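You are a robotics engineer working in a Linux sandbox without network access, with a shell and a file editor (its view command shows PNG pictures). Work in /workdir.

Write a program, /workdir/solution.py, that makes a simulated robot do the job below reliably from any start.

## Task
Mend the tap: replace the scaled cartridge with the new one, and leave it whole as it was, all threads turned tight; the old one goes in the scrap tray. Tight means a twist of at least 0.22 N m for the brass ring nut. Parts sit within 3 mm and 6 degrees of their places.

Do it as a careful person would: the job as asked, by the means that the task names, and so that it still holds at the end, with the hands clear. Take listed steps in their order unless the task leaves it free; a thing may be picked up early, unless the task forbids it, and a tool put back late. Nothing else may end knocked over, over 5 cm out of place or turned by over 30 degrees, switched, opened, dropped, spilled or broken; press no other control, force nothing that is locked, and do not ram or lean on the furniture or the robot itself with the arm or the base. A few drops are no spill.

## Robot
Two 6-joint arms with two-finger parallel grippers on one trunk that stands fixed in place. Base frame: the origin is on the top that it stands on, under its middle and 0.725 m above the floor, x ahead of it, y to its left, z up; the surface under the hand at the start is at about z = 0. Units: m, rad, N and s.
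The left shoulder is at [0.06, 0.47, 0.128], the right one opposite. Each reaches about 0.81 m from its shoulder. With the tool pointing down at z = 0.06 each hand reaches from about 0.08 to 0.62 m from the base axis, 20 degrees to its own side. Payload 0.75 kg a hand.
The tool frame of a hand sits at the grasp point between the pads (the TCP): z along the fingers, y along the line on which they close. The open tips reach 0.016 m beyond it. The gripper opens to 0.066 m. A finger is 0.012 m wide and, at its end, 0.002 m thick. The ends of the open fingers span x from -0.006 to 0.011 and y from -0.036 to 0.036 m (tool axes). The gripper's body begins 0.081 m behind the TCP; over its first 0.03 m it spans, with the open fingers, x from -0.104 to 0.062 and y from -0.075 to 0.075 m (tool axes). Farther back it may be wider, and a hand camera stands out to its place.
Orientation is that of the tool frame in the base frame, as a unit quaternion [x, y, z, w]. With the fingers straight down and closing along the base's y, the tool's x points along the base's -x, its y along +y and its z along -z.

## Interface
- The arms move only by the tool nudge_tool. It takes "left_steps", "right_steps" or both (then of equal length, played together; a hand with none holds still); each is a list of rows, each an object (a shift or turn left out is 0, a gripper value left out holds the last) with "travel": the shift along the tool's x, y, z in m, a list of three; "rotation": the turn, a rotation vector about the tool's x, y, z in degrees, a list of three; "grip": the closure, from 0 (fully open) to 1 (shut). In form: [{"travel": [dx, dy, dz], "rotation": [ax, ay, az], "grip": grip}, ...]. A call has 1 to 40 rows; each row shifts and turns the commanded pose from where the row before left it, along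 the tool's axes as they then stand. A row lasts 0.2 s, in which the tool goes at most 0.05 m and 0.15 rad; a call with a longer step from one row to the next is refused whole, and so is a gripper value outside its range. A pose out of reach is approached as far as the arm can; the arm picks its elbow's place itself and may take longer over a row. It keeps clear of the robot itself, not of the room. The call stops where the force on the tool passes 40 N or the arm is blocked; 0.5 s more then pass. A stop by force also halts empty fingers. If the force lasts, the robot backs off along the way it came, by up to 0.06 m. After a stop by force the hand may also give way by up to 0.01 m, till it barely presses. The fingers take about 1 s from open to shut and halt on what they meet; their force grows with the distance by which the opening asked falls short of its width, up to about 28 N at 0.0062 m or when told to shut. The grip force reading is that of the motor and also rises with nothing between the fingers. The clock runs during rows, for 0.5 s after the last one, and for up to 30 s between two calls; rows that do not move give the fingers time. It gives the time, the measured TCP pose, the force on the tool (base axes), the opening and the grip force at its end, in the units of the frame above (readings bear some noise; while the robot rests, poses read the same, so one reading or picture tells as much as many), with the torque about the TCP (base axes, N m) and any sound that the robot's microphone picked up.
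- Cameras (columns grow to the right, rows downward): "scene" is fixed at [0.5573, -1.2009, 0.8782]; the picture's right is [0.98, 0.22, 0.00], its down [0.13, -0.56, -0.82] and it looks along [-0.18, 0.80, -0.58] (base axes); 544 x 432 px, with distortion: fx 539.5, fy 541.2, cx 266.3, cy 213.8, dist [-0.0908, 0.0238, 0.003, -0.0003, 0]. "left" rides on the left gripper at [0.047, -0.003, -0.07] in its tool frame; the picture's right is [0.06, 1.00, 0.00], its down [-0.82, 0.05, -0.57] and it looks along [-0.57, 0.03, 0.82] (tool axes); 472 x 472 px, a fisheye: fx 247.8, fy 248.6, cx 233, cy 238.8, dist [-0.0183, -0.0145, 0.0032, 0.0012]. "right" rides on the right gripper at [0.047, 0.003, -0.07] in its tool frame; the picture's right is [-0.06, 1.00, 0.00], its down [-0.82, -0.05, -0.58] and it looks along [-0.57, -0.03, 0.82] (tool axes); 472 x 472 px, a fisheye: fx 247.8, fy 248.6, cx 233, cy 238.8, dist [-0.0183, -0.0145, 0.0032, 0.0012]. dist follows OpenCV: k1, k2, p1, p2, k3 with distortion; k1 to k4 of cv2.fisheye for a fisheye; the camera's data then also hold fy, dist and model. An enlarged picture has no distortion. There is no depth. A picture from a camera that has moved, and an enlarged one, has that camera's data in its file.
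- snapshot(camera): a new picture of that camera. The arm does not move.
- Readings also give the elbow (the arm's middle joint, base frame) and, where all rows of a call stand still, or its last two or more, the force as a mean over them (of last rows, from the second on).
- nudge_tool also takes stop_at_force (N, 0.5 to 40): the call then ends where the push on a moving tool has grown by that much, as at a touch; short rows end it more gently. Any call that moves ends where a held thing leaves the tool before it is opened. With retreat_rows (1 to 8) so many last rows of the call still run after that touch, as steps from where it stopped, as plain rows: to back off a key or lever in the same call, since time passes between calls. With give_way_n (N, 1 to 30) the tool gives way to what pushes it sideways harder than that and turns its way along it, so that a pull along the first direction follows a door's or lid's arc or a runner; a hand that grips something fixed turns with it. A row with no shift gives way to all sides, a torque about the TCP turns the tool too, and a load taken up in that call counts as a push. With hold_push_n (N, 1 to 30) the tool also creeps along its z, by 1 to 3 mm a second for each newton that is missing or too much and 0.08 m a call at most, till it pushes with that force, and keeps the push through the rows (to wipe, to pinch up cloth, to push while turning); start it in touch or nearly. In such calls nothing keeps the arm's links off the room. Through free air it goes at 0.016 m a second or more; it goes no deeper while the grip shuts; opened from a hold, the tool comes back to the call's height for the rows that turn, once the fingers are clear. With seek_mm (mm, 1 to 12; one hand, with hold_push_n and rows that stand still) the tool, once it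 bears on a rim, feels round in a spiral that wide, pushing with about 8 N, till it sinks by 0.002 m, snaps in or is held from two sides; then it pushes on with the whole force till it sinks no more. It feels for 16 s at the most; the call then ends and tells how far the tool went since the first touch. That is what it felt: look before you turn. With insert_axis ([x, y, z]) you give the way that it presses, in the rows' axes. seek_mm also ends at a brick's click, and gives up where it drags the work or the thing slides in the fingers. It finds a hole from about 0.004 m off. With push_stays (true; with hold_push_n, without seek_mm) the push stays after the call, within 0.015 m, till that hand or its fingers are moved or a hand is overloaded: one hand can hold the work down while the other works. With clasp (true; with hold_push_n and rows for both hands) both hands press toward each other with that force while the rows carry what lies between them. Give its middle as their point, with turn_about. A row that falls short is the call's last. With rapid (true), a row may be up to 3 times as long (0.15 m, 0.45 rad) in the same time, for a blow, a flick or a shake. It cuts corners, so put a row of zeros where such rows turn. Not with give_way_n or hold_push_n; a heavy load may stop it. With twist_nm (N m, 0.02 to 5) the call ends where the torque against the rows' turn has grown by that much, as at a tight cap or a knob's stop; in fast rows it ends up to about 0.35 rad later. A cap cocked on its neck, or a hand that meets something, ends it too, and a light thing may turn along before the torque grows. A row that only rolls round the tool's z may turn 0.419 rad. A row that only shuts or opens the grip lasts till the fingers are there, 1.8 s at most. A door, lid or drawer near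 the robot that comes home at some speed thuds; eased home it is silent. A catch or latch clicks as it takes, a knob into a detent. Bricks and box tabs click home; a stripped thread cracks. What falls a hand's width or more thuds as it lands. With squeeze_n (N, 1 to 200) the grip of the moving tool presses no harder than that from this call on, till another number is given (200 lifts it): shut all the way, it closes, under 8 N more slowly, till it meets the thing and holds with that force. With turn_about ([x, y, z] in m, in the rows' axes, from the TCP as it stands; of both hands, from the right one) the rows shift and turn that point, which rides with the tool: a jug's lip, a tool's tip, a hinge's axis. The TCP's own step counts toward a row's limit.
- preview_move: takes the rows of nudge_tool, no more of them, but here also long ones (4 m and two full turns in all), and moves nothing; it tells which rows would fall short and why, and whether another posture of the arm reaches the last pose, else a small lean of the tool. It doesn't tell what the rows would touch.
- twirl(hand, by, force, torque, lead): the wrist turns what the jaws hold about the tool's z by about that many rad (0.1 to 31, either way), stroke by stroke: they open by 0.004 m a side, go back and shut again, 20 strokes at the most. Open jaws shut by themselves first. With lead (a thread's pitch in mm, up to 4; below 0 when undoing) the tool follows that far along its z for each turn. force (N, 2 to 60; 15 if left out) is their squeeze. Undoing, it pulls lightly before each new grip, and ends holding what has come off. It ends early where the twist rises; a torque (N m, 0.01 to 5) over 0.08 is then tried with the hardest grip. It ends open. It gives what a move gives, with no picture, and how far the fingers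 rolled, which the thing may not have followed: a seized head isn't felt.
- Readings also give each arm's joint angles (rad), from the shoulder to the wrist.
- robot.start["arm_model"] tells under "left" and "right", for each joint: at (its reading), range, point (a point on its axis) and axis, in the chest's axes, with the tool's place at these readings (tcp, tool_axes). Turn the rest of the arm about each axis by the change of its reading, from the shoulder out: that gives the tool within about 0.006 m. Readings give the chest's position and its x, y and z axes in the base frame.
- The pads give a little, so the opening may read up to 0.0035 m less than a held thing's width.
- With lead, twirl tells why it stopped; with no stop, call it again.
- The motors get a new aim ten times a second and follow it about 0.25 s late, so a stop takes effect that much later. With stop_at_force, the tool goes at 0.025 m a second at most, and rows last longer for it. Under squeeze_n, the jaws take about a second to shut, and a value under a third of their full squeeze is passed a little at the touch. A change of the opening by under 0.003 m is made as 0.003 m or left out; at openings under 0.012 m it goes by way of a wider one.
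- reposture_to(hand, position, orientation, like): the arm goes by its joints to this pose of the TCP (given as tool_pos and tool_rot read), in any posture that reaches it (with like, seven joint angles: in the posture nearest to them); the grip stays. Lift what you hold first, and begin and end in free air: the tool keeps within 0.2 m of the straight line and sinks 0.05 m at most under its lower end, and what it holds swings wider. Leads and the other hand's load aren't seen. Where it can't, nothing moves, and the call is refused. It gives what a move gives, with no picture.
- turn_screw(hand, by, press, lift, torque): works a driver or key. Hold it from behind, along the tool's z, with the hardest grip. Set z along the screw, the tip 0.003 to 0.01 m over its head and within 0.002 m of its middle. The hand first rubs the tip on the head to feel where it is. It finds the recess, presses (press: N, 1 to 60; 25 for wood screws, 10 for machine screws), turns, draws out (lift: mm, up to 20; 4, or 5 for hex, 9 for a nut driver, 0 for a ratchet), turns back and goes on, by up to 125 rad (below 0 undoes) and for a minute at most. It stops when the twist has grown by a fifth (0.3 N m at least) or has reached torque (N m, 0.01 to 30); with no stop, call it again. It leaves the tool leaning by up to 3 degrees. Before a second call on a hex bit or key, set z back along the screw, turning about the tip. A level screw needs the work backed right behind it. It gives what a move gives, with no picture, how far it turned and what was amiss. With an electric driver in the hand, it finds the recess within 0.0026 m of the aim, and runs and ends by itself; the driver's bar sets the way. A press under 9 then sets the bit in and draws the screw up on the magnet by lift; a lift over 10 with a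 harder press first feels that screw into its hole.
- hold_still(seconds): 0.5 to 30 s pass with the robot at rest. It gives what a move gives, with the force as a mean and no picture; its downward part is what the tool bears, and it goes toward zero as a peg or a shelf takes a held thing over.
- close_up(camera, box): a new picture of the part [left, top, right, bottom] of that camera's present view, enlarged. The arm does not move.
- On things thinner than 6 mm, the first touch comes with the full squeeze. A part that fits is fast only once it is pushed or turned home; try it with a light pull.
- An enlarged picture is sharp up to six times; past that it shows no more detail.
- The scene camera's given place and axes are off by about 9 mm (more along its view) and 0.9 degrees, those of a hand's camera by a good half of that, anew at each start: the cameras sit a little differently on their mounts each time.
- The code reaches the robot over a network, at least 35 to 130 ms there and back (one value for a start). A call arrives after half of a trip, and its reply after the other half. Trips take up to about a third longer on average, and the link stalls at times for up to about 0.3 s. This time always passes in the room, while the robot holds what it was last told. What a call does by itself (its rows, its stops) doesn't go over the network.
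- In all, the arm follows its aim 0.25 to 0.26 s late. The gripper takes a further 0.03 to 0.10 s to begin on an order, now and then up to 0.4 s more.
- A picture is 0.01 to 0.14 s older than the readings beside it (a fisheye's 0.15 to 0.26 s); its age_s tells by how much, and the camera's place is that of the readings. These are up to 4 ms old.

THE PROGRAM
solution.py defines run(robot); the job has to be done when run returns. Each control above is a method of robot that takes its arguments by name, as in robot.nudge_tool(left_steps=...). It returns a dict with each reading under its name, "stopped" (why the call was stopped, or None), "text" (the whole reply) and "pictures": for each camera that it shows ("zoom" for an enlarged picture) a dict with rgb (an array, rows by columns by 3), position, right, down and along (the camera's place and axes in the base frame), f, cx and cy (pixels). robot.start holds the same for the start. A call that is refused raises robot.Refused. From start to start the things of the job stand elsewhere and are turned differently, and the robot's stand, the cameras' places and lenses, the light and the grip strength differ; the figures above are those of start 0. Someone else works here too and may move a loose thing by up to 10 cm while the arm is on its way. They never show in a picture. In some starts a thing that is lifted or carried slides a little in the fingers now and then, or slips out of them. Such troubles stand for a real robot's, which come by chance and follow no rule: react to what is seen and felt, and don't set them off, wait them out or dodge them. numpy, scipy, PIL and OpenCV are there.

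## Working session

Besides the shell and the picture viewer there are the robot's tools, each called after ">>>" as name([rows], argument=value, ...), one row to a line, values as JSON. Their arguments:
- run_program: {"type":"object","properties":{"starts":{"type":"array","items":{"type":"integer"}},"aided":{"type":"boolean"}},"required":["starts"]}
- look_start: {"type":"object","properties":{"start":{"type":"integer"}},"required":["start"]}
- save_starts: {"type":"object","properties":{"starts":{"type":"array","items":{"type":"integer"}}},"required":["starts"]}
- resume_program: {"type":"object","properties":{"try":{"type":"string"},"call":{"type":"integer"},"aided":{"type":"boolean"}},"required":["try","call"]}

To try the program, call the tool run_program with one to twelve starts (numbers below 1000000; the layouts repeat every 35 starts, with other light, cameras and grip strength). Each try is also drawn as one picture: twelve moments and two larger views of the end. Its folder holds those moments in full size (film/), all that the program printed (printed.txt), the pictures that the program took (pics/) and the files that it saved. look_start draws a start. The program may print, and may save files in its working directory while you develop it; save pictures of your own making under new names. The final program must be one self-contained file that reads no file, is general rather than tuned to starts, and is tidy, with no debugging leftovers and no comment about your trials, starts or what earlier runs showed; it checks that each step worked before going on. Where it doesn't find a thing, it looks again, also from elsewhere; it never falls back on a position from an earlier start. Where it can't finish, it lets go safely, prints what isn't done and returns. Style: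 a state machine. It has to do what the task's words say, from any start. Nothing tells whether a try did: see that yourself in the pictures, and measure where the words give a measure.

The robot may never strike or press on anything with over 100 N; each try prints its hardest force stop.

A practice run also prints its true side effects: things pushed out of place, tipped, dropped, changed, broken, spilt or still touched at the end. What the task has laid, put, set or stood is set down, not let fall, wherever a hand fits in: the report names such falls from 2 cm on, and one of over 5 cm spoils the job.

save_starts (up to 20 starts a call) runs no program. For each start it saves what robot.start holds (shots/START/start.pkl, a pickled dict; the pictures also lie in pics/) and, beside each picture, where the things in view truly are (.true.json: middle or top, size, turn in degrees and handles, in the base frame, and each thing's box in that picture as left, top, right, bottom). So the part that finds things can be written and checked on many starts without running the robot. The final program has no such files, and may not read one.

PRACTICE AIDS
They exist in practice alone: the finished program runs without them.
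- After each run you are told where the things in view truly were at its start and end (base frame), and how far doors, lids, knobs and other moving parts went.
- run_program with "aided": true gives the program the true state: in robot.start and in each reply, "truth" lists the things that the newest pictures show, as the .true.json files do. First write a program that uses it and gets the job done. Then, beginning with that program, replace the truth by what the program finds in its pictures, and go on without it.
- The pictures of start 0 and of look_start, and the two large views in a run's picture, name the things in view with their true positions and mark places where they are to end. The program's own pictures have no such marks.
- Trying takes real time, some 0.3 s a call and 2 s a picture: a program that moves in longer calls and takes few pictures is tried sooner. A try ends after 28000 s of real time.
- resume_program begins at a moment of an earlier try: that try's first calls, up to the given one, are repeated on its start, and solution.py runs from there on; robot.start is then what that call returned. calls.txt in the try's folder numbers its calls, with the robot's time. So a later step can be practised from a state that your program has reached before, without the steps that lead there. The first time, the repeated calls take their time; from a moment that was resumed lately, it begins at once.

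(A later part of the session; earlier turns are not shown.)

View /workdir/pics/m0.png

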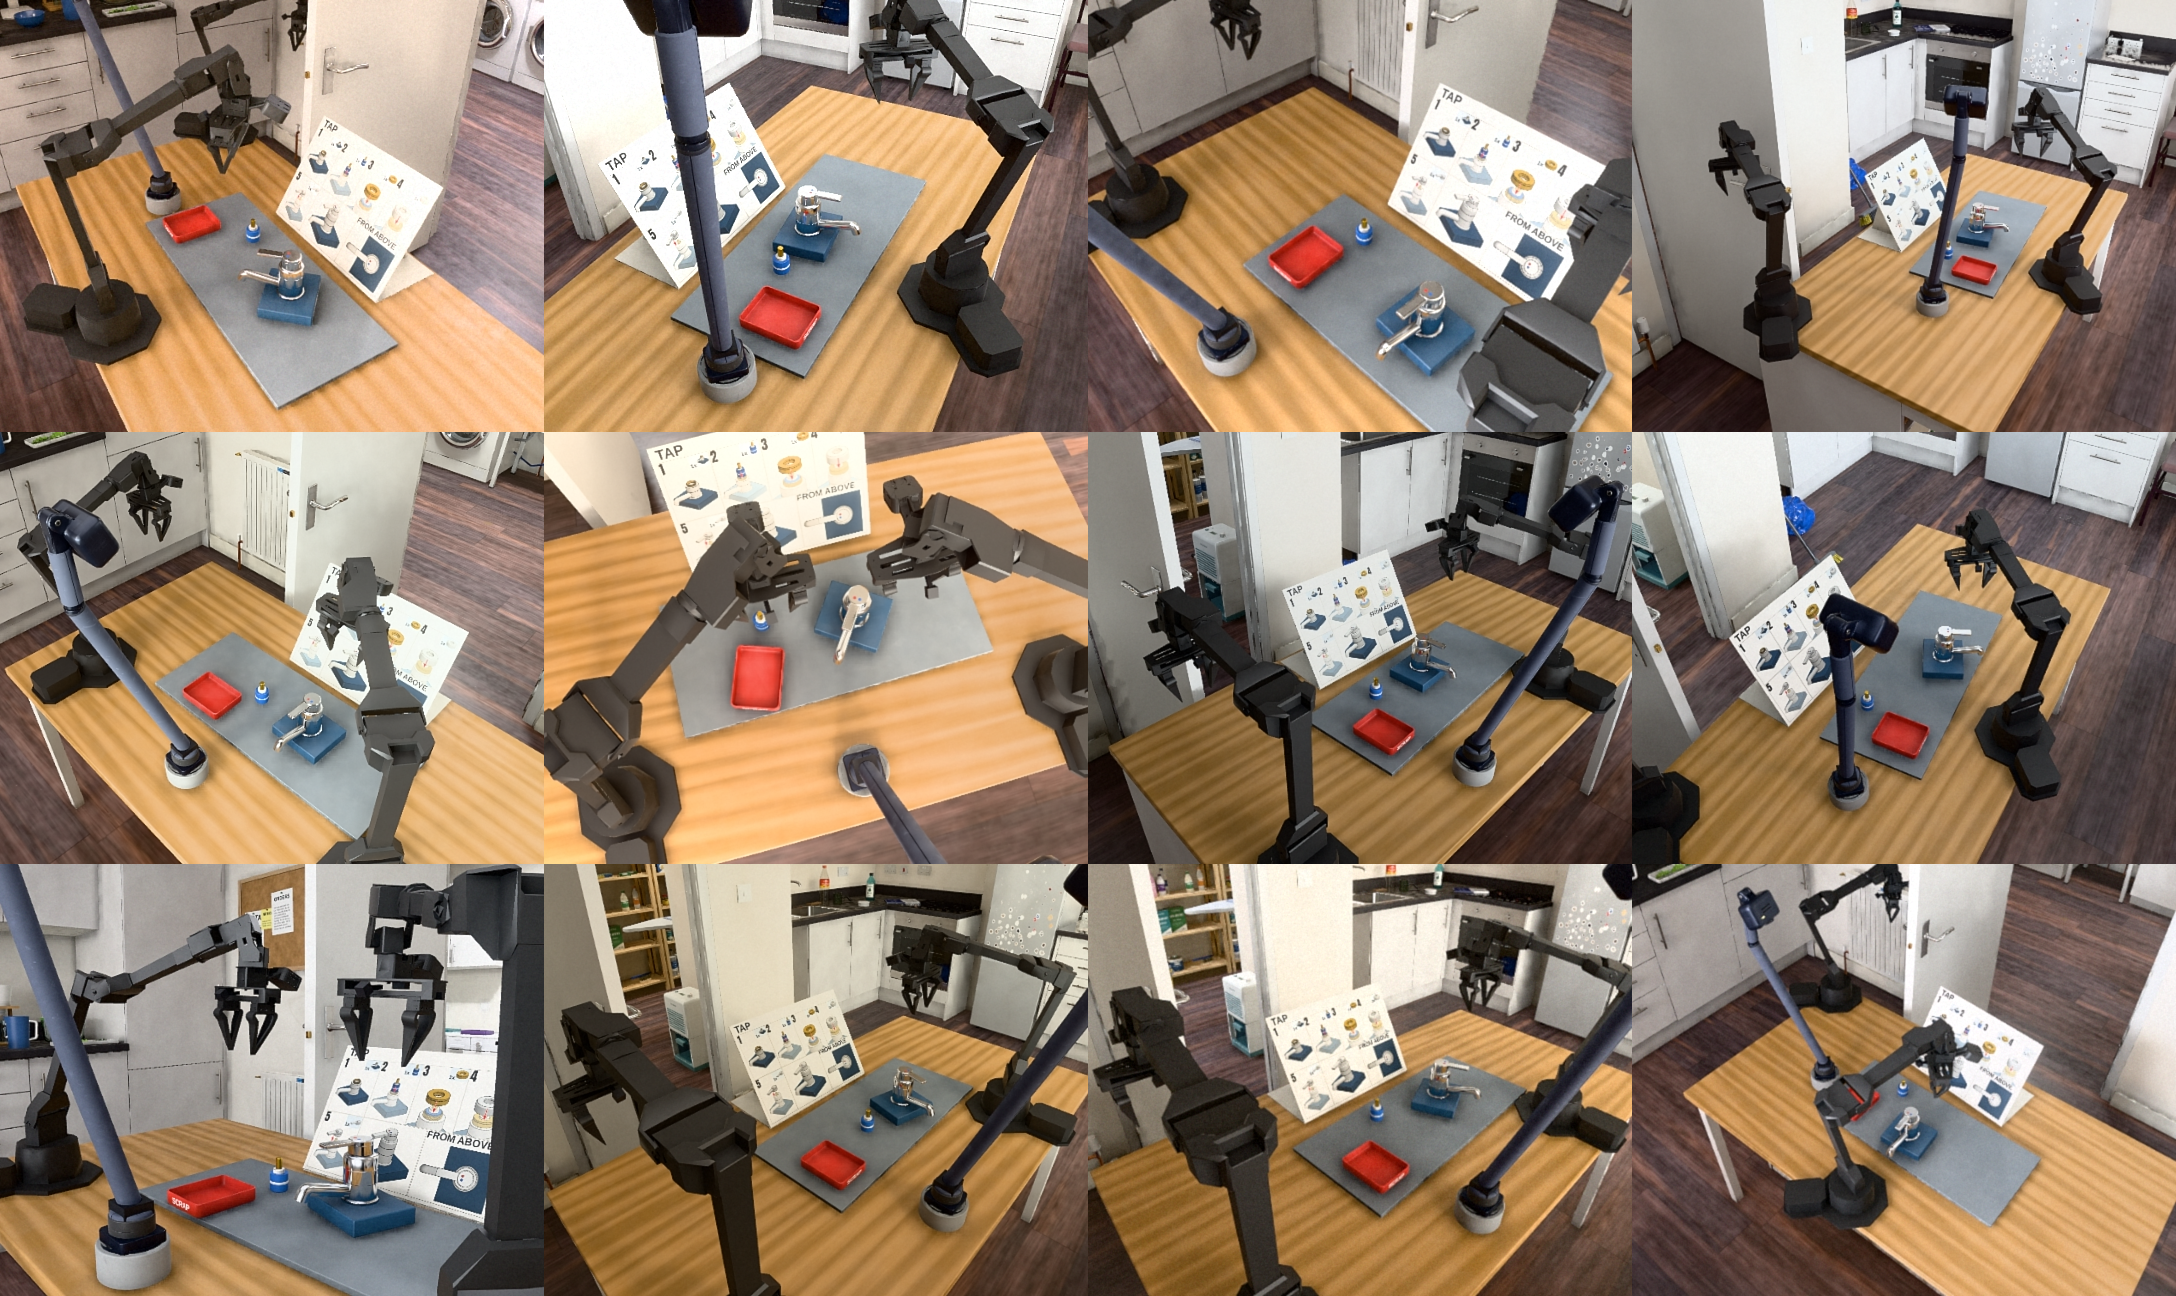

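View /workdir/pics/m1.png

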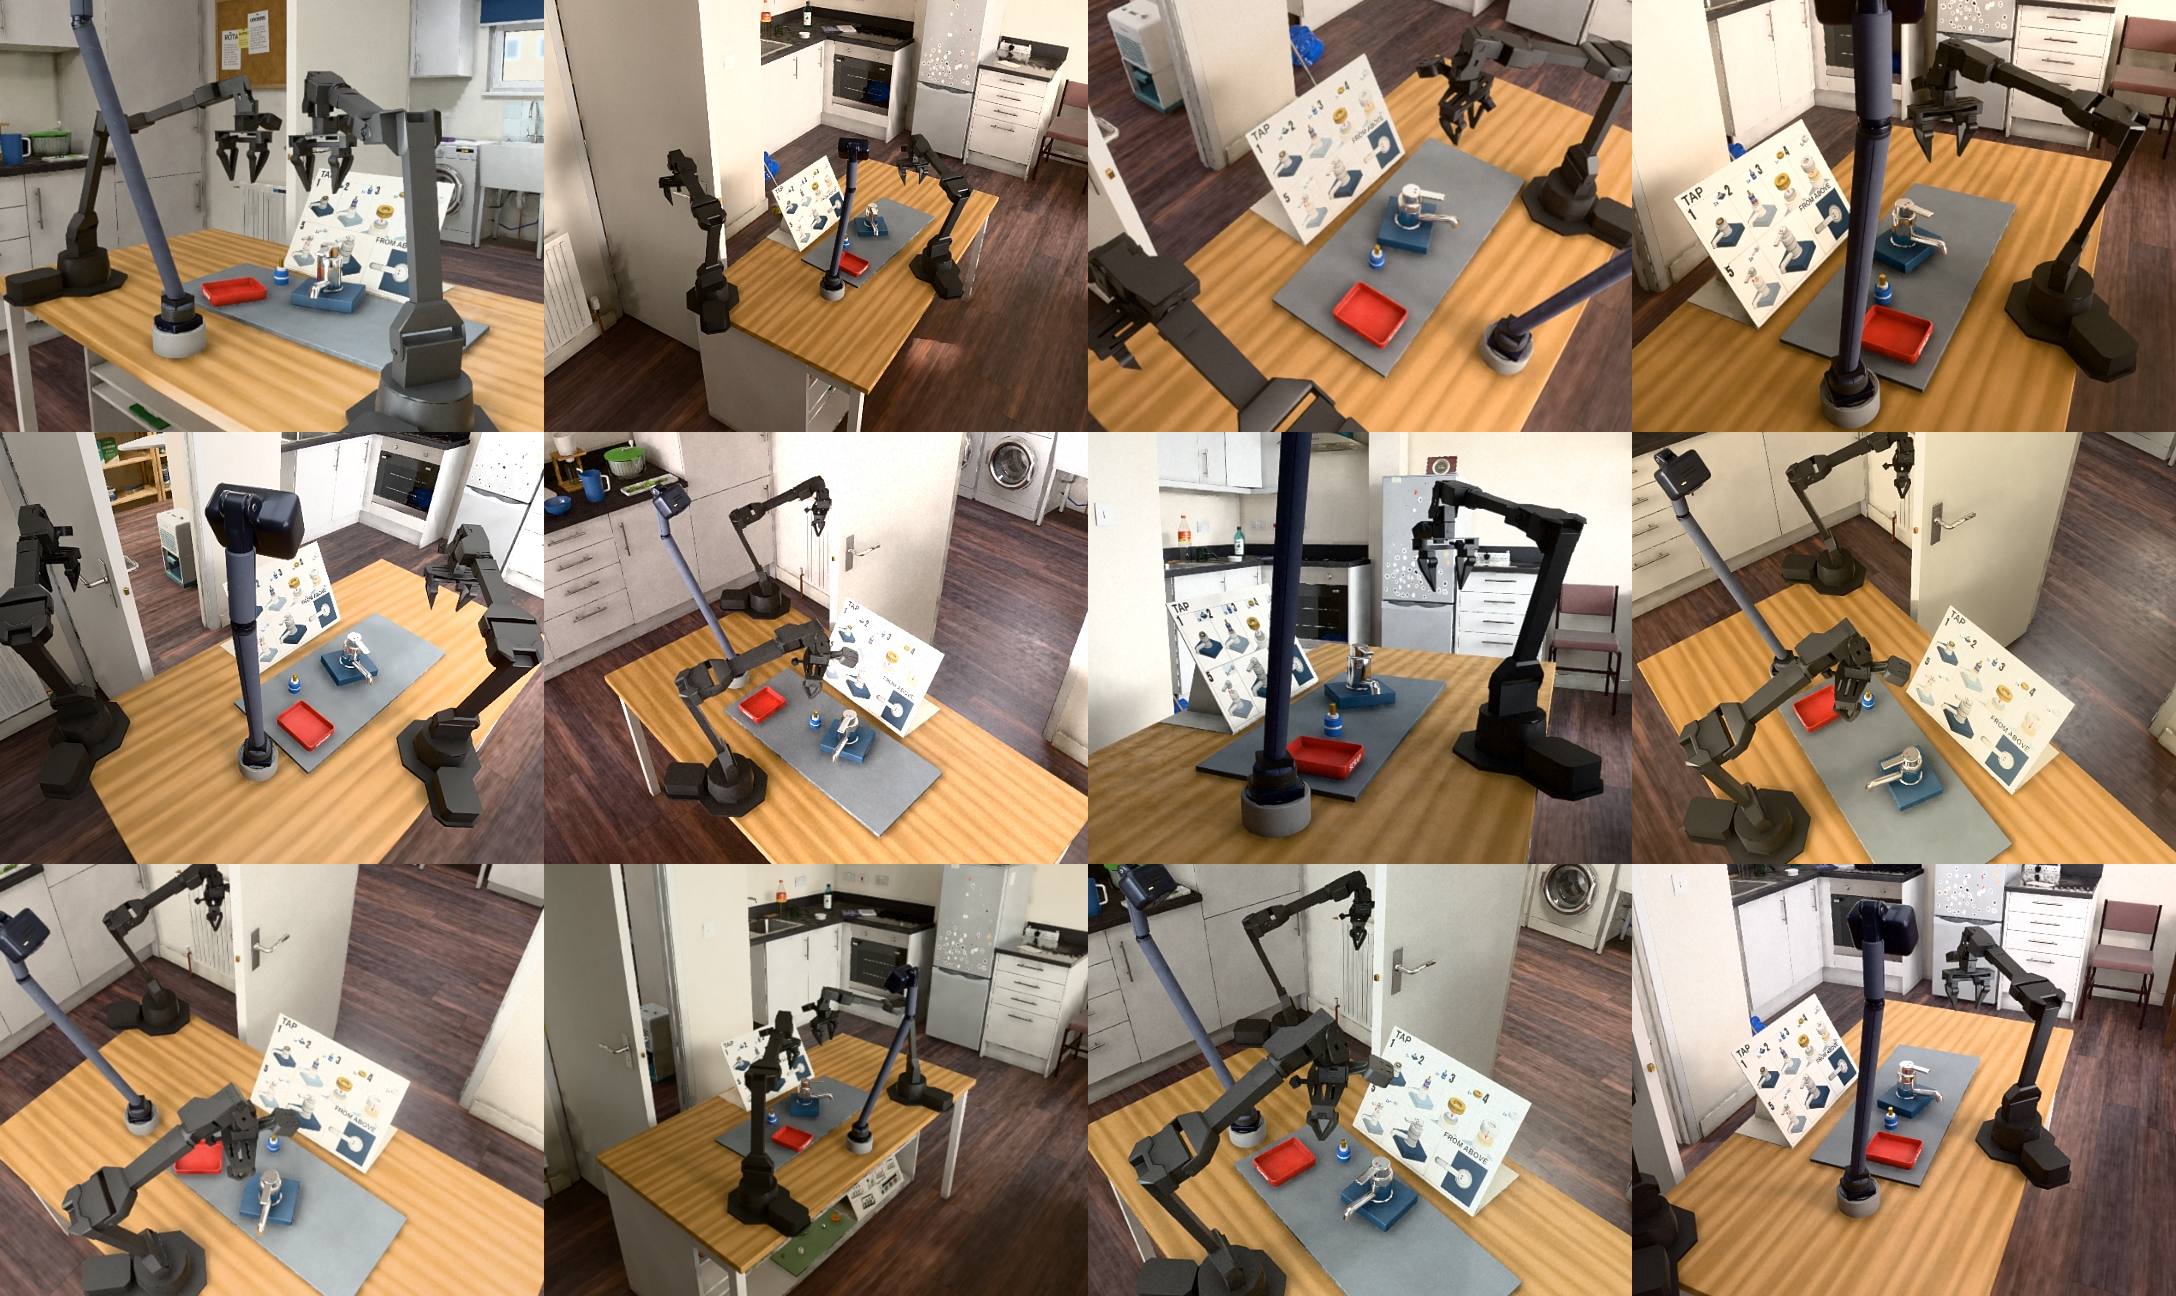

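```bash
cd /workdir; cat > solution.py <<'E'
import numpy as np, json
def run(robot):
    st=robot.start
    print(json.dumps(st['truth'])[:6000])
    r=robot.snapshot(camera='scene')
    print(r.keys(), r['text'])
    tr=r['truth']
    if isinstance(tr,dict): tr=tr.get('things',tr)
    for t in tr:
        if t['name'] in('tap leaflet','mixer tap body','new cartridge','tap lever') and 'box' in t:
            b=t['box']
            b=[max(0,b[0]-5),max(0,b[1]-5),min(543,b[2]+5),min(431,b[3]+5)]
            z=robot.close_up(camera='scene',box=b)
            print(t['name'],z['text'],{k:v for k,v in z['pictures']['zoom'].items() if k!='rgb'},z['pictures']['zoom']['rgb'].shape)
            if t['name']=='tap leaflet':
                mx=(b[0]+b[2])//2; my=(b[1]+b[3])//2
                for bb in ([b[0],b[1],mx+10,my+10],[mx-10,b[1],b[2],my+10],[b[0],my-10,mx+10,b[3]],[mx-10,my-10,b[2],b[3]]):
                    robot.close_up(camera='scene',box=bb)
E
```

```text
(no output)
```

>>> run_program(starts=[8,14], aided=true)

```text
start 8: the program ran to its end; ended at 0 s after 1 calls; force stops 0; side effects: none; picture: runs/003_start8/film.png
truly, at the start (base frame, m): mixer tap body middle [0.323, -0.102, 0.06], turned -108.0 degrees; new cartridge middle [0.346, 0.07, 0.044], turned -173.0 degrees; chrome dome middle [0.353, -0.112, 0.109], turned -108.0 degrees; tap lever middle [0.327, -0.104, 0.133], turned -108.0 degrees; scrap tray top [0.215, 0.108, 0.016], turned -91.0 degrees; scrap tray middle [0.215, 0.108, 0.025], turned -91.0 degrees; plumbing board middle [0.309, -0.079, 0.006], turned -88.0 degrees; tap leaflet middle [0.587, -0.065, 0.133], turned -90.0 degrees
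truly, at the end (base frame, m): mixer tap body middle [0.323, -0.102, 0.06], turned -108.0 degrees; new cartridge middle [0.346, 0.07, 0.044], turned -173.0 degrees; chrome dome middle [0.353, -0.112, 0.109], turned -108.0 degrees; tap lever middle [0.327, -0.104, 0.133], turned -108.0 degrees; scrap tray top [0.215, 0.108, 0.016], turned -91.0 degrees; scrap tray middle [0.215, 0.108, 0.025], turned -91.0 degrees; plumbing board middle [0.309, -0.079, 0.006], turned -88.0 degrees; tap leaflet middle [0.587, -0.065, 0.133], turned -90.0 degrees
[{"name": "mixer tap body", "centre": [0.323, -0.102, 0.06], "size": [0.14, 0.183, 0.095], "yaw": -108.0, "tilt": 0, "foot_top_z": [0.012, 0.107]}, {"name": "new cartridge", "centre": [0.346, 0.07, 0.044], "size": [0.035, 0.035, 0.063], "yaw": -173.0, "tilt": 0, "foot_top_z": [0.012, 0.075]}, {"name": "chrome dome", "centre": [0.353, -0.112, 0.109], "size": [0.056, 0.056, 0.023], "yaw": -108.0, "tilt": 0, "foot_top_z": [0.097, 0.12]}, {"name": "tap lever", "centre": [0.327, -0.104, 0.133], "size": [0.042, 0.096, 0.024], "yaw": -108.0, "tilt": 0, "foot_top_z": [0.121, 0.145]}, {"name": "scrap tray", "top": [0.215, 0.108, 0.016], "size": [0.094, 0.124], "yaw": -91.0}, {"name": "scrap tray", "centre": [0.215, 0.108, 0.025], "size": [0.1, 0.13, 0.025], "yaw": -91.0, "tilt": 0, "foot_top_z": [0.012, 0.037]}, {"name": "plumbing board", "centre": [0.309, -0.079, 0.006], "size": [0.68, 0.3, 0.012], "yaw": -88.0, "tilt": 0, "foot_top_z": [0.0, 0.012]}, {"name": "tap leaflet", "centre": [0.587, -0.065, 0.133], "size": [0.42, 0.193, 0.265], "yaw": -90.0, "tilt": 0, "foot_top_z": [0.0, 0.265]}]
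dict_keys(['stopped', 'text', 'taken', 'truth', 'pictures']) taken

start 14: the program ran to its end; ended at 0 s after 1 calls; force stops 0; side effects: none; picture: runs/003_start14/film.png
truly, at the start (base frame, m): mixer tap body middle [0.307, -0.158, 0.06], turned -68.0 degrees; new cartridge middle [0.335, -0.015, 0.044], turned -108.0 degrees; chrome dome middle [0.336, -0.147, 0.109], turned -68.0 degrees; tap lever middle [0.311, -0.157, 0.133], turned -68.0 degrees; scrap tray top [0.264, 0.107, 0.016], turned -89.0 degrees; plumbing board middle [0.318, -0.142, 0.006], turned -89.0 degrees; tap leaflet middle [0.596, -0.172, 0.133], turned -91.0 degrees; scrap tray middle [0.264, 0.107, 0.025], turned -89.0 degrees
truly, at the end (base frame, m): mixer tap body middle [0.307, -0.158, 0.06], turned -68.0 degrees; new cartridge middle [0.335, -0.015, 0.044], turned -108.0 degrees; chrome dome middle [0.336, -0.147, 0.109], turned -68.0 degrees; tap lever middle [0.311, -0.157, 0.133], turned -68.0 degrees; scrap tray top [0.264, 0.107, 0.016], turned -89.0 degrees; plumbing board middle [0.318, -0.142, 0.006], turned -89.0 degrees; tap leaflet middle [0.596, -0.172, 0.133], turned -91.0 degrees; scrap tray middle [0.264, 0.107, 0.025], turned -89.0 degrees
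[{"name": "mixer tap body", "centre": [0.307, -0.158, 0.06], "size": [0.14, 0.183, 0.095], "yaw": -68.0, "tilt": 0, "foot_top_z": [0.012, 0.107]}, {"name": "new cartridge", "centre": [0.335, -0.015, 0.044], "size": [0.035, 0.035, 0.063], "yaw": -108.0, "tilt": 0, "foot_top_z": [0.012, 0.075]}, {"name": "chrome dome", "centre": [0.336, -0.147, 0.109], "size": [0.056, 0.056, 0.023], "yaw": -68.0, "tilt": 0, "foot_top_z": [0.097, 0.12]}, {"name": "tap lever", "centre": [0.311, -0.157, 0.133], "size": [0.042, 0.096, 0.024], "yaw": -68.0, "tilt": 0, "foot_top_z": [0.121, 0.145]}, {"name": "scrap tray", "top": [0.264, 0.107, 0.016], "size": [0.094, 0.124], "yaw": -89.0}, {"name": "plumbing board", "centre": [0.318, -0.142, 0.006], "size": [0.68, 0.3, 0.012], "yaw": -89.0, "tilt": 0, "foot_top_z": [0.0, 0.012]}, {"name": "tap leaflet", "centre": [0.596, -0.172, 0.133], "size": [0.42, 0.193, 0.265], "yaw": -91.0, "tilt": 0, "foot_top_z": [0.0, 0.265]}, {"name": "scrap tray", "centre": [0.264, 0.107, 0.025], "size": [0.1, 0.13, 0.025], "yaw": -89.0, "tilt": 0, "foot_top_z": [0.012, 0.037]}]
dict_keys(['stopped', 'text', 'taken', 'truth', 'pictures']) taken
```

```bash
cd /workdir; cat > solution.py <<'E'
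import numpy as np, json
def run(robot):
    st=robot.start
    c=st['pictures']['scene']
    def proj(p):
        d=np.array(p)-c['position']
        z=d@c['along']
        return np.array([c['cx']+c['f']*(d@c['right'])/z, c['cy']+c['f']*(d@c['down'])/z]), c['f']/z
    for t in st['truth']:
        if t['name'] in('tap leaflet','mixer tap body','new cartridge','tap lever'):
            u,s=proj(t['centre']); h=s*max(t['size'])*0.6
            b=[u[0]-h,u[1]-h,u[0]+h,u[1]+h]
            b=[int(v) for v in [max(0,b[0]-5),max(0,b[1]-5),min(543,b[2]+5),min(431,b[3]+5)]]
            z=robot.close_up(camera='scene',box=b)
            print(t['name'],b,z['text'],{k:v for k,v in z['pictures']['zoom'].items() if k!='rgb'},z['pictures']['zoom']['rgb'].shape)
            if t['name']=='tap leaflet':
                mx=(b[0]+b[2])//2; my=(b[1]+b[3])//2
                for bb in ([b[0],b[1],mx+10,my+10],[mx-10,b[1],b[2],my+10],[b[0],my-10,mx+10,b[3]],[mx-10,my-10,b[2],b[3]]):
                    robot.close_up(camera='scene',box=bb)
E
```

```text
(no output)
```

>>> run_program(starts=[8,14], aided=true)

```text
start 8: the program ran to its end; ended at 1 s after 8 calls; force stops 0; side effects: none; picture: runs/004_start8/film.png
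truly, at the start (base frame, m): mixer tap body middle [0.323, -0.102, 0.06], turned -108.0 degrees; new cartridge middle [0.346, 0.07, 0.044], turned -173.0 degrees; chrome dome middle [0.353, -0.112, 0.109], turned -108.0 degrees; tap lever middle [0.327, -0.104, 0.133], turned -108.0 degrees; scrap tray top [0.215, 0.108, 0.016], turned -91.0 degrees; scrap tray middle [0.215, 0.108, 0.025], turned -91.0 degrees; plumbing board middle [0.309, -0.079, 0.006], turned -88.0 degrees; tap leaflet middle [0.587, -0.065, 0.133], turned -90.0 degrees
truly, at the end (base frame, m): mixer tap body middle [0.323, -0.102, 0.06], turned -108.0 degrees; new cartridge middle [0.346, 0.07, 0.044], turned -173.0 degrees; chrome dome middle [0.353, -0.112, 0.109], turned -108.0 degrees; tap lever middle [0.327, -0.104, 0.133], turned -108.0 degrees; scrap tray top [0.215, 0.108, 0.016], turned -91.0 degrees; scrap tray middle [0.215, 0.108, 0.025], turned -91.0 degrees; plumbing board middle [0.309, -0.079, 0.006], turned -88.0 degrees; tap leaflet middle [0.587, -0.065, 0.133], turned -90.0 degrees
mixer tap body [273, 249, 420, 396] 2.92 times; it has an f, cx and cy of its own {'position': array([-0.3181, -0.6062,  0.351 ]), 'right': array([ 0.7349, -0.6782,  0.    ]), 'down': array([-0.0946, -0.1026, -0.9902]), 'along': array([ 0.6715,  0.7277, -0.1396]), 'f': 1521.6, 'cx': 34.1, 'cy': -102.3, 'age_s': 0.079} (435, 544, 3)
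new cartridge [256, 280, 307, 330] 8.67 times; it has an f, cx and cy of its own {'position': array([-0.3181, -0.6062,  0.351 ]), 'right': array([ 0.7349, -0.6782,  0.    ]), 'down': array([-0.0946, -0.1026, -0.9902]), 'along': array([ 0.6715,  0.7277, -0.1396]), 'f': 4525.7, 'cx': 139.3, 'cy': -572.4, 'age_s': 0.086} (435, 544, 3)
tap lever [309, 237, 391, 320] 5.22 times; it has an f, cx and cy of its own {'position': array([-0.3181, -0.6062,  0.351 ]), 'right': array([ 0.7349, -0.6782,  0.    ]), 'down': array([-0.0946, -0.1026, -0.9902]), 'along': array([ 0.6715,  0.7277, -0.1396]), 'f': 2721.9, 'cx': -167.3, 'cy': -120.7, 'age_s': 0.093} (435, 544, 3)
tap leaflet [284, 119, 543, 383] 1.60 times; it has an f, cx and cy of its own {'position': array([-0.3181, -0.6062,  0.351 ]), 'right': array([ 0.7349, -0.6782,  0.    ]), 'down': array([-0.0946, -0.1026, -0.9902]), 'along': array([ 0.6715,  0.7277, -0.1396]), 'f': 836.6, 'cx': 75.5, 'cy': 156.8, 'age_s': 0.091} (435, 544, 3)

start 14: the program ran to its end; ended at 1 s after 8 calls; force stops 0; side effects: none; picture: runs/004_start14/film.png
truly, at the start (base frame, m): mixer tap body middle [0.307, -0.158, 0.06], turned -68.0 degrees; new cartridge middle [0.335, -0.015, 0.044], turned -108.0 degrees; chrome dome middle [0.336, -0.147, 0.109], turned -68.0 degrees; tap lever middle [0.311, -0.157, 0.133], turned -68.0 degrees; scrap tray top [0.264, 0.107, 0.016], turned -89.0 degrees; plumbing board middle [0.318, -0.142, 0.006], turned -89.0 degrees; tap leaflet middle [0.596, -0.172, 0.133], turned -91.0 degrees; scrap tray middle [0.264, 0.107, 0.025], turned -89.0 degrees
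truly, at the end (base frame, m): mixer tap body middle [0.307, -0.158, 0.06], turned -68.0 degrees; new cartridge middle [0.335, -0.015, 0.044], turned -108.0 degrees; chrome dome middle [0.336, -0.147, 0.109], turned -68.0 degrees; tap lever middle [0.311, -0.157, 0.133], turned -68.0 degrees; scrap tray top [0.264, 0.107, 0.016], turned -89.0 degrees; plumbing board middle [0.318, -0.142, 0.006], turned -89.0 degrees; tap leaflet middle [0.596, -0.172, 0.133], turned -91.0 degrees; scrap tray middle [0.264, 0.107, 0.025], turned -89.0 degrees
mixer tap body [284, 165, 388, 268] 4.21 times; it has an f, cx and cy of its own {'position': array([-0.0396,  0.5701,  0.9584]), 'right': array([-0.7956, -0.6058,  0.    ]), 'down': array([-0.4524,  0.5942, -0.6651]), 'along': array([ 0.4029, -0.5291, -0.7468]), 'f': 2138.6, 'cx': -23.7, 'cy': 206.6, 'age_s': 0.074} (435, 544, 3)
new cartridge [269, 232, 313, 275] 10.13 times; it has an f, cx and cy of its own {'position': array([-0.0396,  0.5701,  0.9584]), 'right': array([-0.7956, -0.6058,  0.    ]), 'down': array([-0.4524,  0.5942, -0.6651]), 'along': array([ 0.4029, -0.5291, -0.7468]), 'f': 5141.4, 'cx': 21.7, 'cy': -183.8, 'age_s': 0.107} (435, 544, 3)
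tap lever [307, 164, 368, 225] 7.12 times; it has an f, cx and cy of its own {'position': array([-0.0396,  0.5701,  0.9584]), 'right': array([-0.7956, -0.6058,  0.    ]), 'down': array([-0.4524,  0.5942, -0.6651]), 'along': array([ 0.4029, -0.5291, -0.7468]), 'f': 3610.5, 'cx': -236.7, 'cy': 355.7, 'age_s': 0.13} (435, 544, 3)
tap leaflet [137, 35, 349, 247] 2.02 times; it has an f, cx and cy of its own {'position': array([-0.0396,  0.5701,  0.9584]), 'right': array([-0.7956, -0.6058,  0.    ]), 'down': array([-0.4524,  0.5942, -0.6651]), 'along': array([ 0.4029, -0.5291, -0.7468]), 'f': 1026.6, 'cx': 320.2, 'cy': 368.0, 'age_s': 0.096} (435, 544, 3)
```

```bash
cd /workdir; ls runs/004_start8 runs/004_start8/pics; cat > tools/mont.py <<'E'
import sys,cv2,numpy as np
# mont.py out cols cellw files...
out,cols,w=sys.argv[1],int(sys.argv[2]),int(sys.argv[3])
ims=[]
for f in sys.argv[4:]:
    im=cv2.imread(f); s=w/im.shape[1]
    im=cv2.resize(im,(w,int(round(im.shape[0]*s))),interpolation=cv2.INTER_AREA if s<1 else cv2.INTER_CUBIC)
    p=f.split('/'); lab=(p[1][-14:] if len(p)>2 else '')+'/'+p[-1][:-4]
    cv2.putText(im,lab,(2,12),0,0.4,(0,0,0),3);cv2.putText(im,lab,(2,12),0,0.4,(0,255,255),1)
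    ims.append(im)
h=max(i.shape[0] for i in ims)
ims=[np.vstack([i,np.zeros((h-i.shape[0],w,3),np.uint8)]) for i in ims]
while len(ims)%cols: ims.append(np.zeros_like(ims[0]))
cv2.imwrite(out,np.vstack([np.hstack(ims[i:i+cols]) for i in range(0,len(ims),cols)]))
E
python3 tools/mont.py pics/a.png 3 544 $(ls runs/004_start8/pics/*zoom.png) runs/004_start14/pics/004_zoom.png
```

```text
runs/004_start8:
calls.txt
film
film.png
pics
printed.txt
solution.py

runs/004_start8/pics:
000_left.json
000_left.png
000_right.json
000_right.png
000_scene.json
000_scene.png
001_zoom.json
001_zoom.png
002_zoom.json
002_zoom.png
003_zoom.json
003_zoom.png
004_zoom.json
004_zoom.png
005_zoom.json
005_zoom.png
006_zoom.json
006_zoom.png
007_zoom.json
007_zoom.png
008_zoom.json
008_zoom.png
```

View /workdir/pics/a.png

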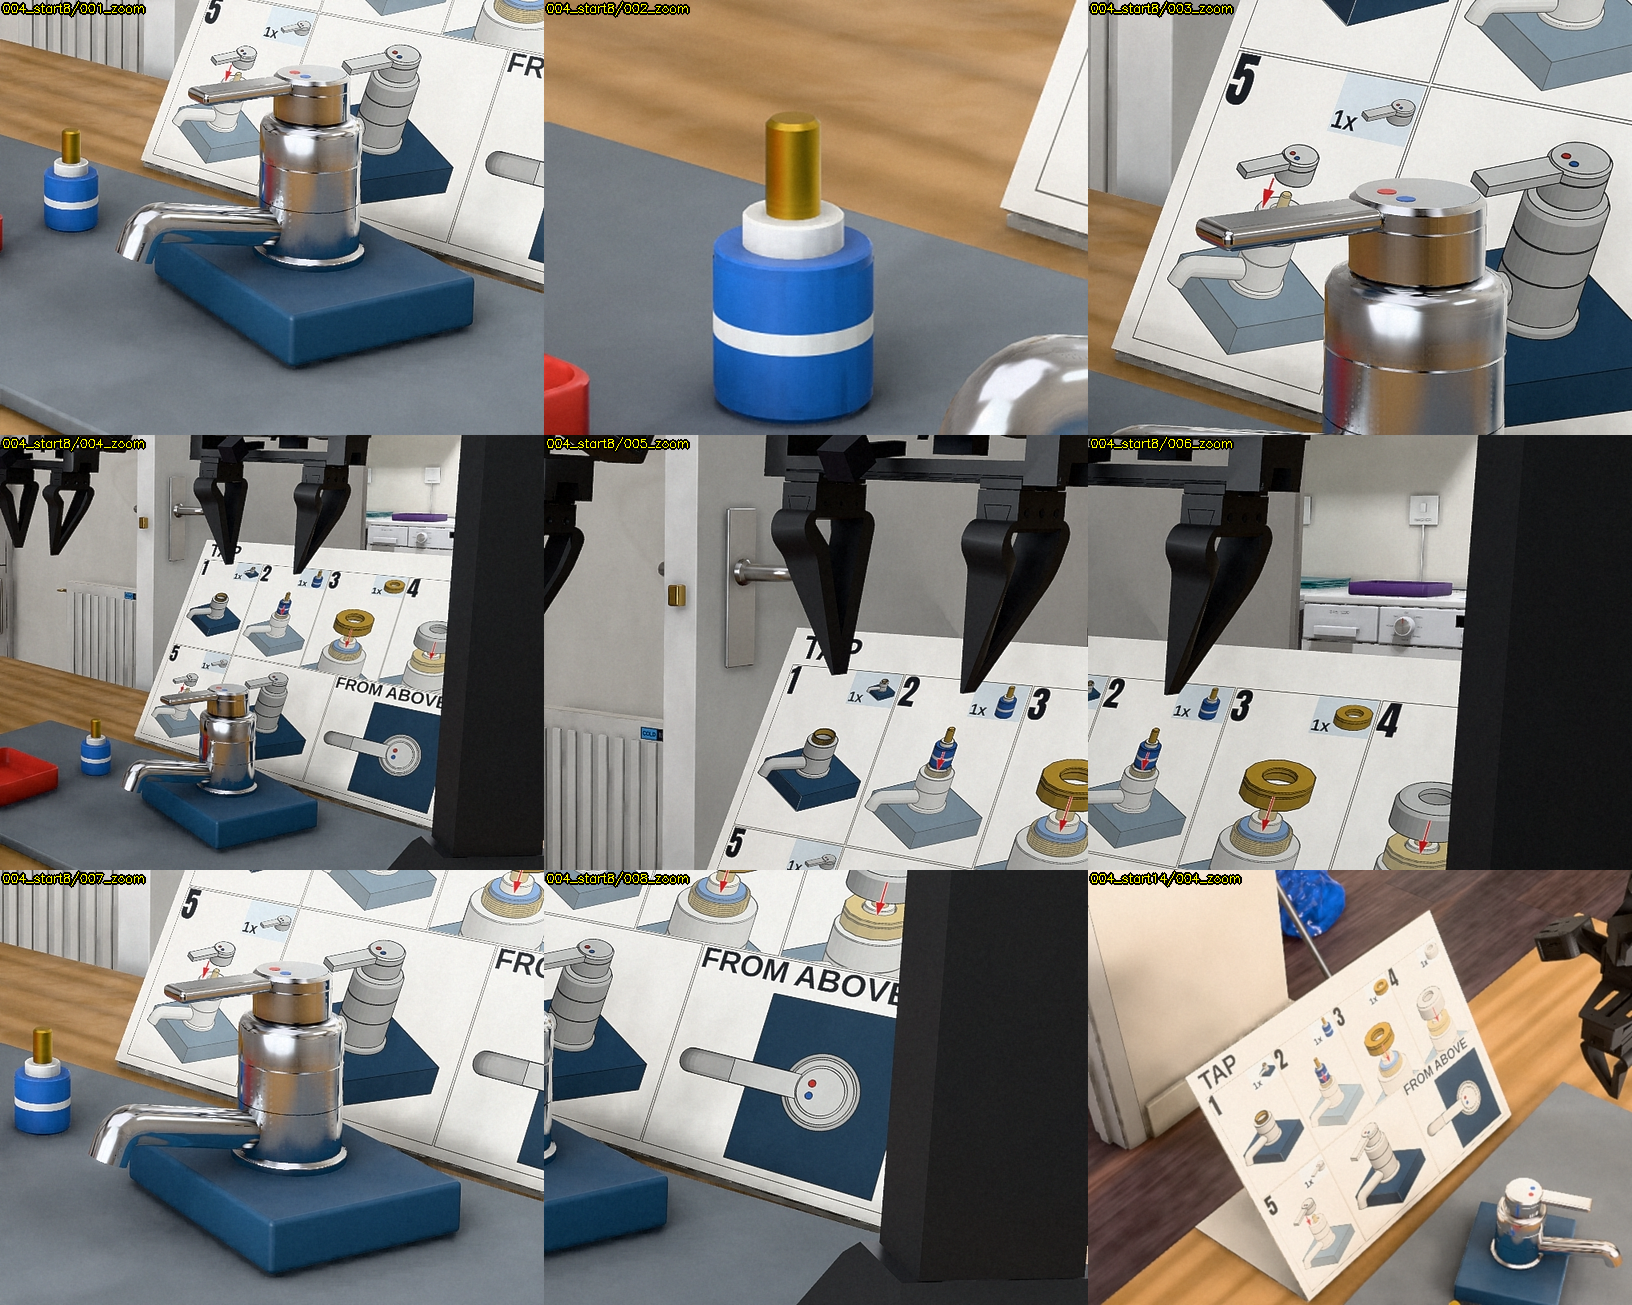

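```bash
cd /workdir; mkdir -p dev; cat > dev/base0.py <<'E'
import numpy as np, json, pickle
from scipy.spatial.transform import Rotation as Rot
np.set_printoptions(precision=4,suppress=True,linewidth=160)
def down(yaw):
    return Rot.from_euler('z',yaw).as_matrix()@np.diag([-1.,1,-1])
class Arm:
    def __init__(s,robot,side='right'):
        s.robot=robot; s.side=side; s.log=[]; s.n=0; s.take(robot.start); s.cp=s.p.copy(); s.cR=s.R.copy()
    def take(s,r):
        s.r=r; k=s.side
        s.p=np.array(r[k+'_tool_pos']); s.R=Rot.from_quat(r[k+'_tool_rot']).as_matrix()
        s.f=np.array(r[k+'_ft_force']); s.t=np.array(r[k+'_ft_torque']); s.gap=r[k+'_finger_gap']; s.q=np.array(r[k+'_joint angles'])
        return r
    def show(s,tag=''):
        print(s.n,tag,'t',s.r['time_s'],'p',s.p,'p-c mm',((s.p-s.cp)*1000).round(1),'rot',np.degrees(Rot.from_matrix(s.R@s.cR.T).as_rotvec()).round(1),'f',s.f,'tq',s.t,'gap',s.gap,s.r[s.side+'_grasp_force'],s.r['stopped'], {k:v for k,v in s.r.items() if not k.startswith(('left','right','chest')) and k not in('text','truth','pictures','time_s','stopped','arm_model')})
    def call(s,name,**kw):
        r=getattr(s.robot,name)(**kw); s.n+=1
        s.log.append((name,kw,{k:v for k,v in r.items() if k!='pictures'},s.cp.copy(),s.cR.copy()))
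        if s.side+'_tool_pos' in r: s.take(r)
        return r
    def rows(s,rows,**kw):
        for r in rows:
            s.cp=s.cp+s.cR@np.array(r.get('travel',[0,0,0])); s.cR=s.cR@Rot.from_rotvec(r.get('rotation',[0,0,0]),degrees=True).as_matrix()
        return s.call('nudge_tool',**{s.side+'_steps':rows},**kw)
    def go(s,p,R=None,step=0.03,astep=0.12,grip=None,wait=0,**kw):
        R=s.cR if R is None else R; p=np.array(p,float)
        rv=Rot.from_matrix(s.cR.T@R).as_rotvec(); d=p-s.cp
        n=int(max(1,np.ceil(np.linalg.norm(d)/step),np.ceil(np.linalg.norm(rv)/astep)))
        rows=[]; C=s.cR.copy()
        for i in range(n):
            row={'travel':(C.T@d/n).tolist(),'rotation':np.degrees(rv/n).tolist()}
            if grip is not None: row['grip']=grip
            rows.append(row); C=C@Rot.from_rotvec(rv/n).as_matrix()
        rows+=[{'travel':[0,0,0]}]*wait
        return s.rows(rows,**kw)
    def grip(s,g,**kw): return s.rows([{'grip':g}],**kw)
    def snap(s,cam=None): return s.call('snapshot',camera=cam or s.side)
    def zoom(s,box,cam=None): return s.call('close_up',camera=cam or s.side,box=[int(b) for b in box])
    def szoom(s,p,h=0.06):
        c=s.sc; d=np.array(p)-c['position']; z=d@c['along']
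        u=np.array([c['cx']+c['f']*(d@c['right'])/z, c['cy']+c['f']*(d@c['down'])/z]); h=h*c['f']/z
        return s.zoom([max(0,u[0]-h*1.25),max(0,u[1]-h),min(543,u[0]+h*1.25),min(431,u[1]+h)],'scene')
    def save(s): pickle.dump(s.log,open('log.pkl','wb'))
def T(r,name):
    for t in r['truth']:
        if t['name']==name and 'centre' in t: return t
def tshow(r,skip=('plumbing board','tap leaflet','scrap tray','utility room door','utility room door lever')):
    for t in r['truth']:
        if t['name'] not in skip: print('     ',t)
E
cat dev/base0.py - > solution.py <<'E'
def run(robot):
    a=Arm(robot); a.sc=robot.start['pictures']['scene']
    d=T(robot.start,'chrome dome'); c=np.array(d['centre']); yaw=np.radians(d['yaw']+90)
    try:
        r=a.rows([{'travel':[0,0,0]}]); a.show('zero'); print(r['text']); print(r['pictures'].keys())
        a.rows([{'travel':[0,0,0]}]); a.show('zero')
        a.go([c[0],c[1],0.25],down(yaw)); a.show('above')
        a.rows([{'travel':[0,0,0]}]); a.show('zero')
        a.snap()
        a.go([c[0],c[1],0.18],down(yaw)); a.show('low')
        a.rows([{'travel':[0,0,0]}]); a.show('zero')
        a.snap(); a.zoom([136,100,336,300]); a.szoom(c+[0,0,0.03],0.08)
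        for ax in range(3):
            for k in [1,1,1,1,1,1,-1,-1,-1,-1,-1,-1]:
                dp=np.zeros(3); dp[ax]=0.002*k
                a.go(a.cp+dp); a.show(f'ax{ax} {k}')
        print(a.call('preview_move',right_steps=[{'travel':[0,0,-0.5]}])['text'])
        a.grip(1); a.show('shut'); a.snap(); a.zoom([186,150,286,250])
        a.grip(0.5); a.show('half'); a.snap()
    finally: a.save()
E
```

```text
(no output)
```

>>> run_program(starts=[8], aided=true)

```text
start 8: the program ran to its end; ended at 41 s after 52 calls; force stops 0; side effects: none; picture: runs/005_start8/film.png
truly, at the start (base frame, m): mixer tap body middle [0.323, -0.102, 0.06], turned -108.0 degrees; new cartridge middle [0.346, 0.07, 0.044], turned -173.0 degrees; chrome dome middle [0.353, -0.112, 0.109], turned -108.0 degrees; tap lever middle [0.327, -0.104, 0.133], turned -108.0 degrees; scrap tray top [0.215, 0.108, 0.016], turned -91.0 degrees; scrap tray middle [0.215, 0.108, 0.025], turned -91.0 degrees; plumbing board middle [0.309, -0.079, 0.006], turned -88.0 degrees; tap leaflet middle [0.587, -0.065, 0.133], turned -90.0 degrees
truly, at the end (base frame, m): mixer tap body middle [0.323, -0.102, 0.06], turned -108.0 degrees; new cartridge middle [0.346, 0.07, 0.044], turned -173.0 degrees; chrome dome middle [0.353, -0.112, 0.109], turned -108.0 degrees; tap lever middle [0.327, -0.104, 0.133], turned -108.0 degrees; scrap tray top [0.215, 0.108, 0.016], turned -91.0 degrees; plumbing board middle [0.309, -0.079, 0.006], turned -88.0 degrees; tap leaflet middle [0.587, -0.065, 0.133], turned -90.0 degrees; scrap tray middle [0.215, 0.108, 0.025], turned -91.0 degrees
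05  0.1  -0.05] gap 0.066 0.1 None {}
34 ax1 -1 t 27.1 p [ 0.3524 -0.1072  0.1734] p-c mm [-0.6  4.8 -6.6] rot [-0.7  0.6 -0.1] f [ 7.6 10.4  2.7] tq [-0.03  0.12 -0.08] gap 0.066 0.1 None {}
35 ax2 1 t 27.9 p [ 0.3519 -0.1079  0.1734] p-c mm [-1.1  4.1 -8.6] rot [-0.9  0.6  0.1] f [ 2.9  5.1 -0.7] tq [ 0.12 -0.03 -0.08] gap 0.066 0.0 None {}
36 ax2 1 t 28.8 p [ 0.3512 -0.1087  0.1746] p-c mm [-1.8  3.3 -9.4] rot [-1.   0.7  0.1] f [ 2.2  3.4 -3.3] tq [ 0.13 -0.03 -0.05] gap 0.066 0.0 None {}
37 ax2 1 t 29.6 p [ 0.3502 -0.11    0.1754] p-c mm [ -2.8   2.  -10.6] rot [-1.3  0.9  0.1] f [ 0.   1.3 -3.6] tq [ 0.11 -0.02 -0.12] gap 0.066 0.1 None {}
38 ax2 1 t 30.4 p [ 0.3504 -0.1096  0.1777] p-c mm [ -2.6   2.4 -10.3] rot [-1.3  0.9  0.1] f [-1.9 -0.7 -4.1] tq [ 0.12 -0.05 -0.08] gap 0.066 0.0 None {}
39 ax2 1 t 31.3 p [ 0.3505 -0.1097  0.1795] p-c mm [ -2.5   2.3 -10.5] rot [-1.3  0.9  0.1] f [ 0.9  2.1 -3.4] tq [ 0.12 -0.03 -0.09] gap 0.066 0.1 None {}
40 ax2 1 t 32.1 p [ 0.3504 -0.11    0.1811] p-c mm [ -2.6   2.  -10.9] rot [-1.3  1.   0.1] f [-0.5  0.2 -5. ] tq [ 0.13 -0.05 -0.12] gap 0.066 0.0 None {}
41 ax2 -1 t 33.0 p [ 0.3505 -0.1098  0.1816] p-c mm [-2.5  2.2 -8.4] rot [-1.3  0.9  0.1] f [ 0.   1.9 -4. ] tq [-0.04  0.13 -0.09] gap 0.066 0.0 None {}
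42 ax2 -1 t 33.8 p [ 0.3515 -0.1083  0.1816] p-c mm [-1.5  3.7 -6.4] rot [-0.8  0.6  0.1] f [6.6 8.3 2.9] tq [-0.05  0.1  -0.05] gap 0.066 0.2 None {}
43 ax2 -1 t 34.8 p [ 0.3523 -0.1087  0.1801] p-c mm [-0.7  3.3 -5.9] rot [-0.7  0.6  0.1] f [7.1 9.  3.1] tq [-0.02  0.1  -0.06] gap 0.066 0.0 None {}
44 ax2 -1 t 35.6 p [ 0.3526 -0.1084  0.1784] p-c mm [-0.4  3.6 -5.6] rot [-0.7  0.5  0.1] f [5.9 9.1 2.1] tq [-0.06  0.09 -0.09] gap 0.066 0.1 None {}
45 ax2 -1 t 36.4 p [ 0.3527 -0.1083  0.1769] p-c mm [-0.3  3.7 -5.1] rot [-0.6  0.4  0.1] f [6.9 9.4 2.7] tq [-0.07  0.13 -0.1 ] gap 0.066 0.0 None {}
46 ax2 -1 t 37.3 p [ 0.3526 -0.1081  0.1758] p-c mm [-0.4  3.9 -4.2] rot [-0.6  0.4  0.1] f [5.4 9.9 1.9] tq [-0.06  0.12 -0.07] gap 0.066 0.1 None {}
right hand would fall short: row 1 (row 1: joint 5 at its end (1 is at the shoulder); short by 0.364 m and 0.0 rad; no clear posture reaches the last pose from here)
48 shut t 39.0 p [ 0.3519 -0.1096  0.1743] p-c mm [-1.1  2.4 -5.7] rot [-1.1  0.6  0.1] f [-0.4  0.3 -1.8] tq [ 0.13 -0.01 -0.02] gap 0.0 25.8 None {}
51 half t 40.5 p [ 0.3525 -0.1087  0.1736] p-c mm [-0.5  3.3 -6.4] rot [-0.5  0.4  0.1] f [ 6.7 10.1  2.9] tq [-0.14 -0.01 -0.07] gap 0.033 0.1 None {}
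```

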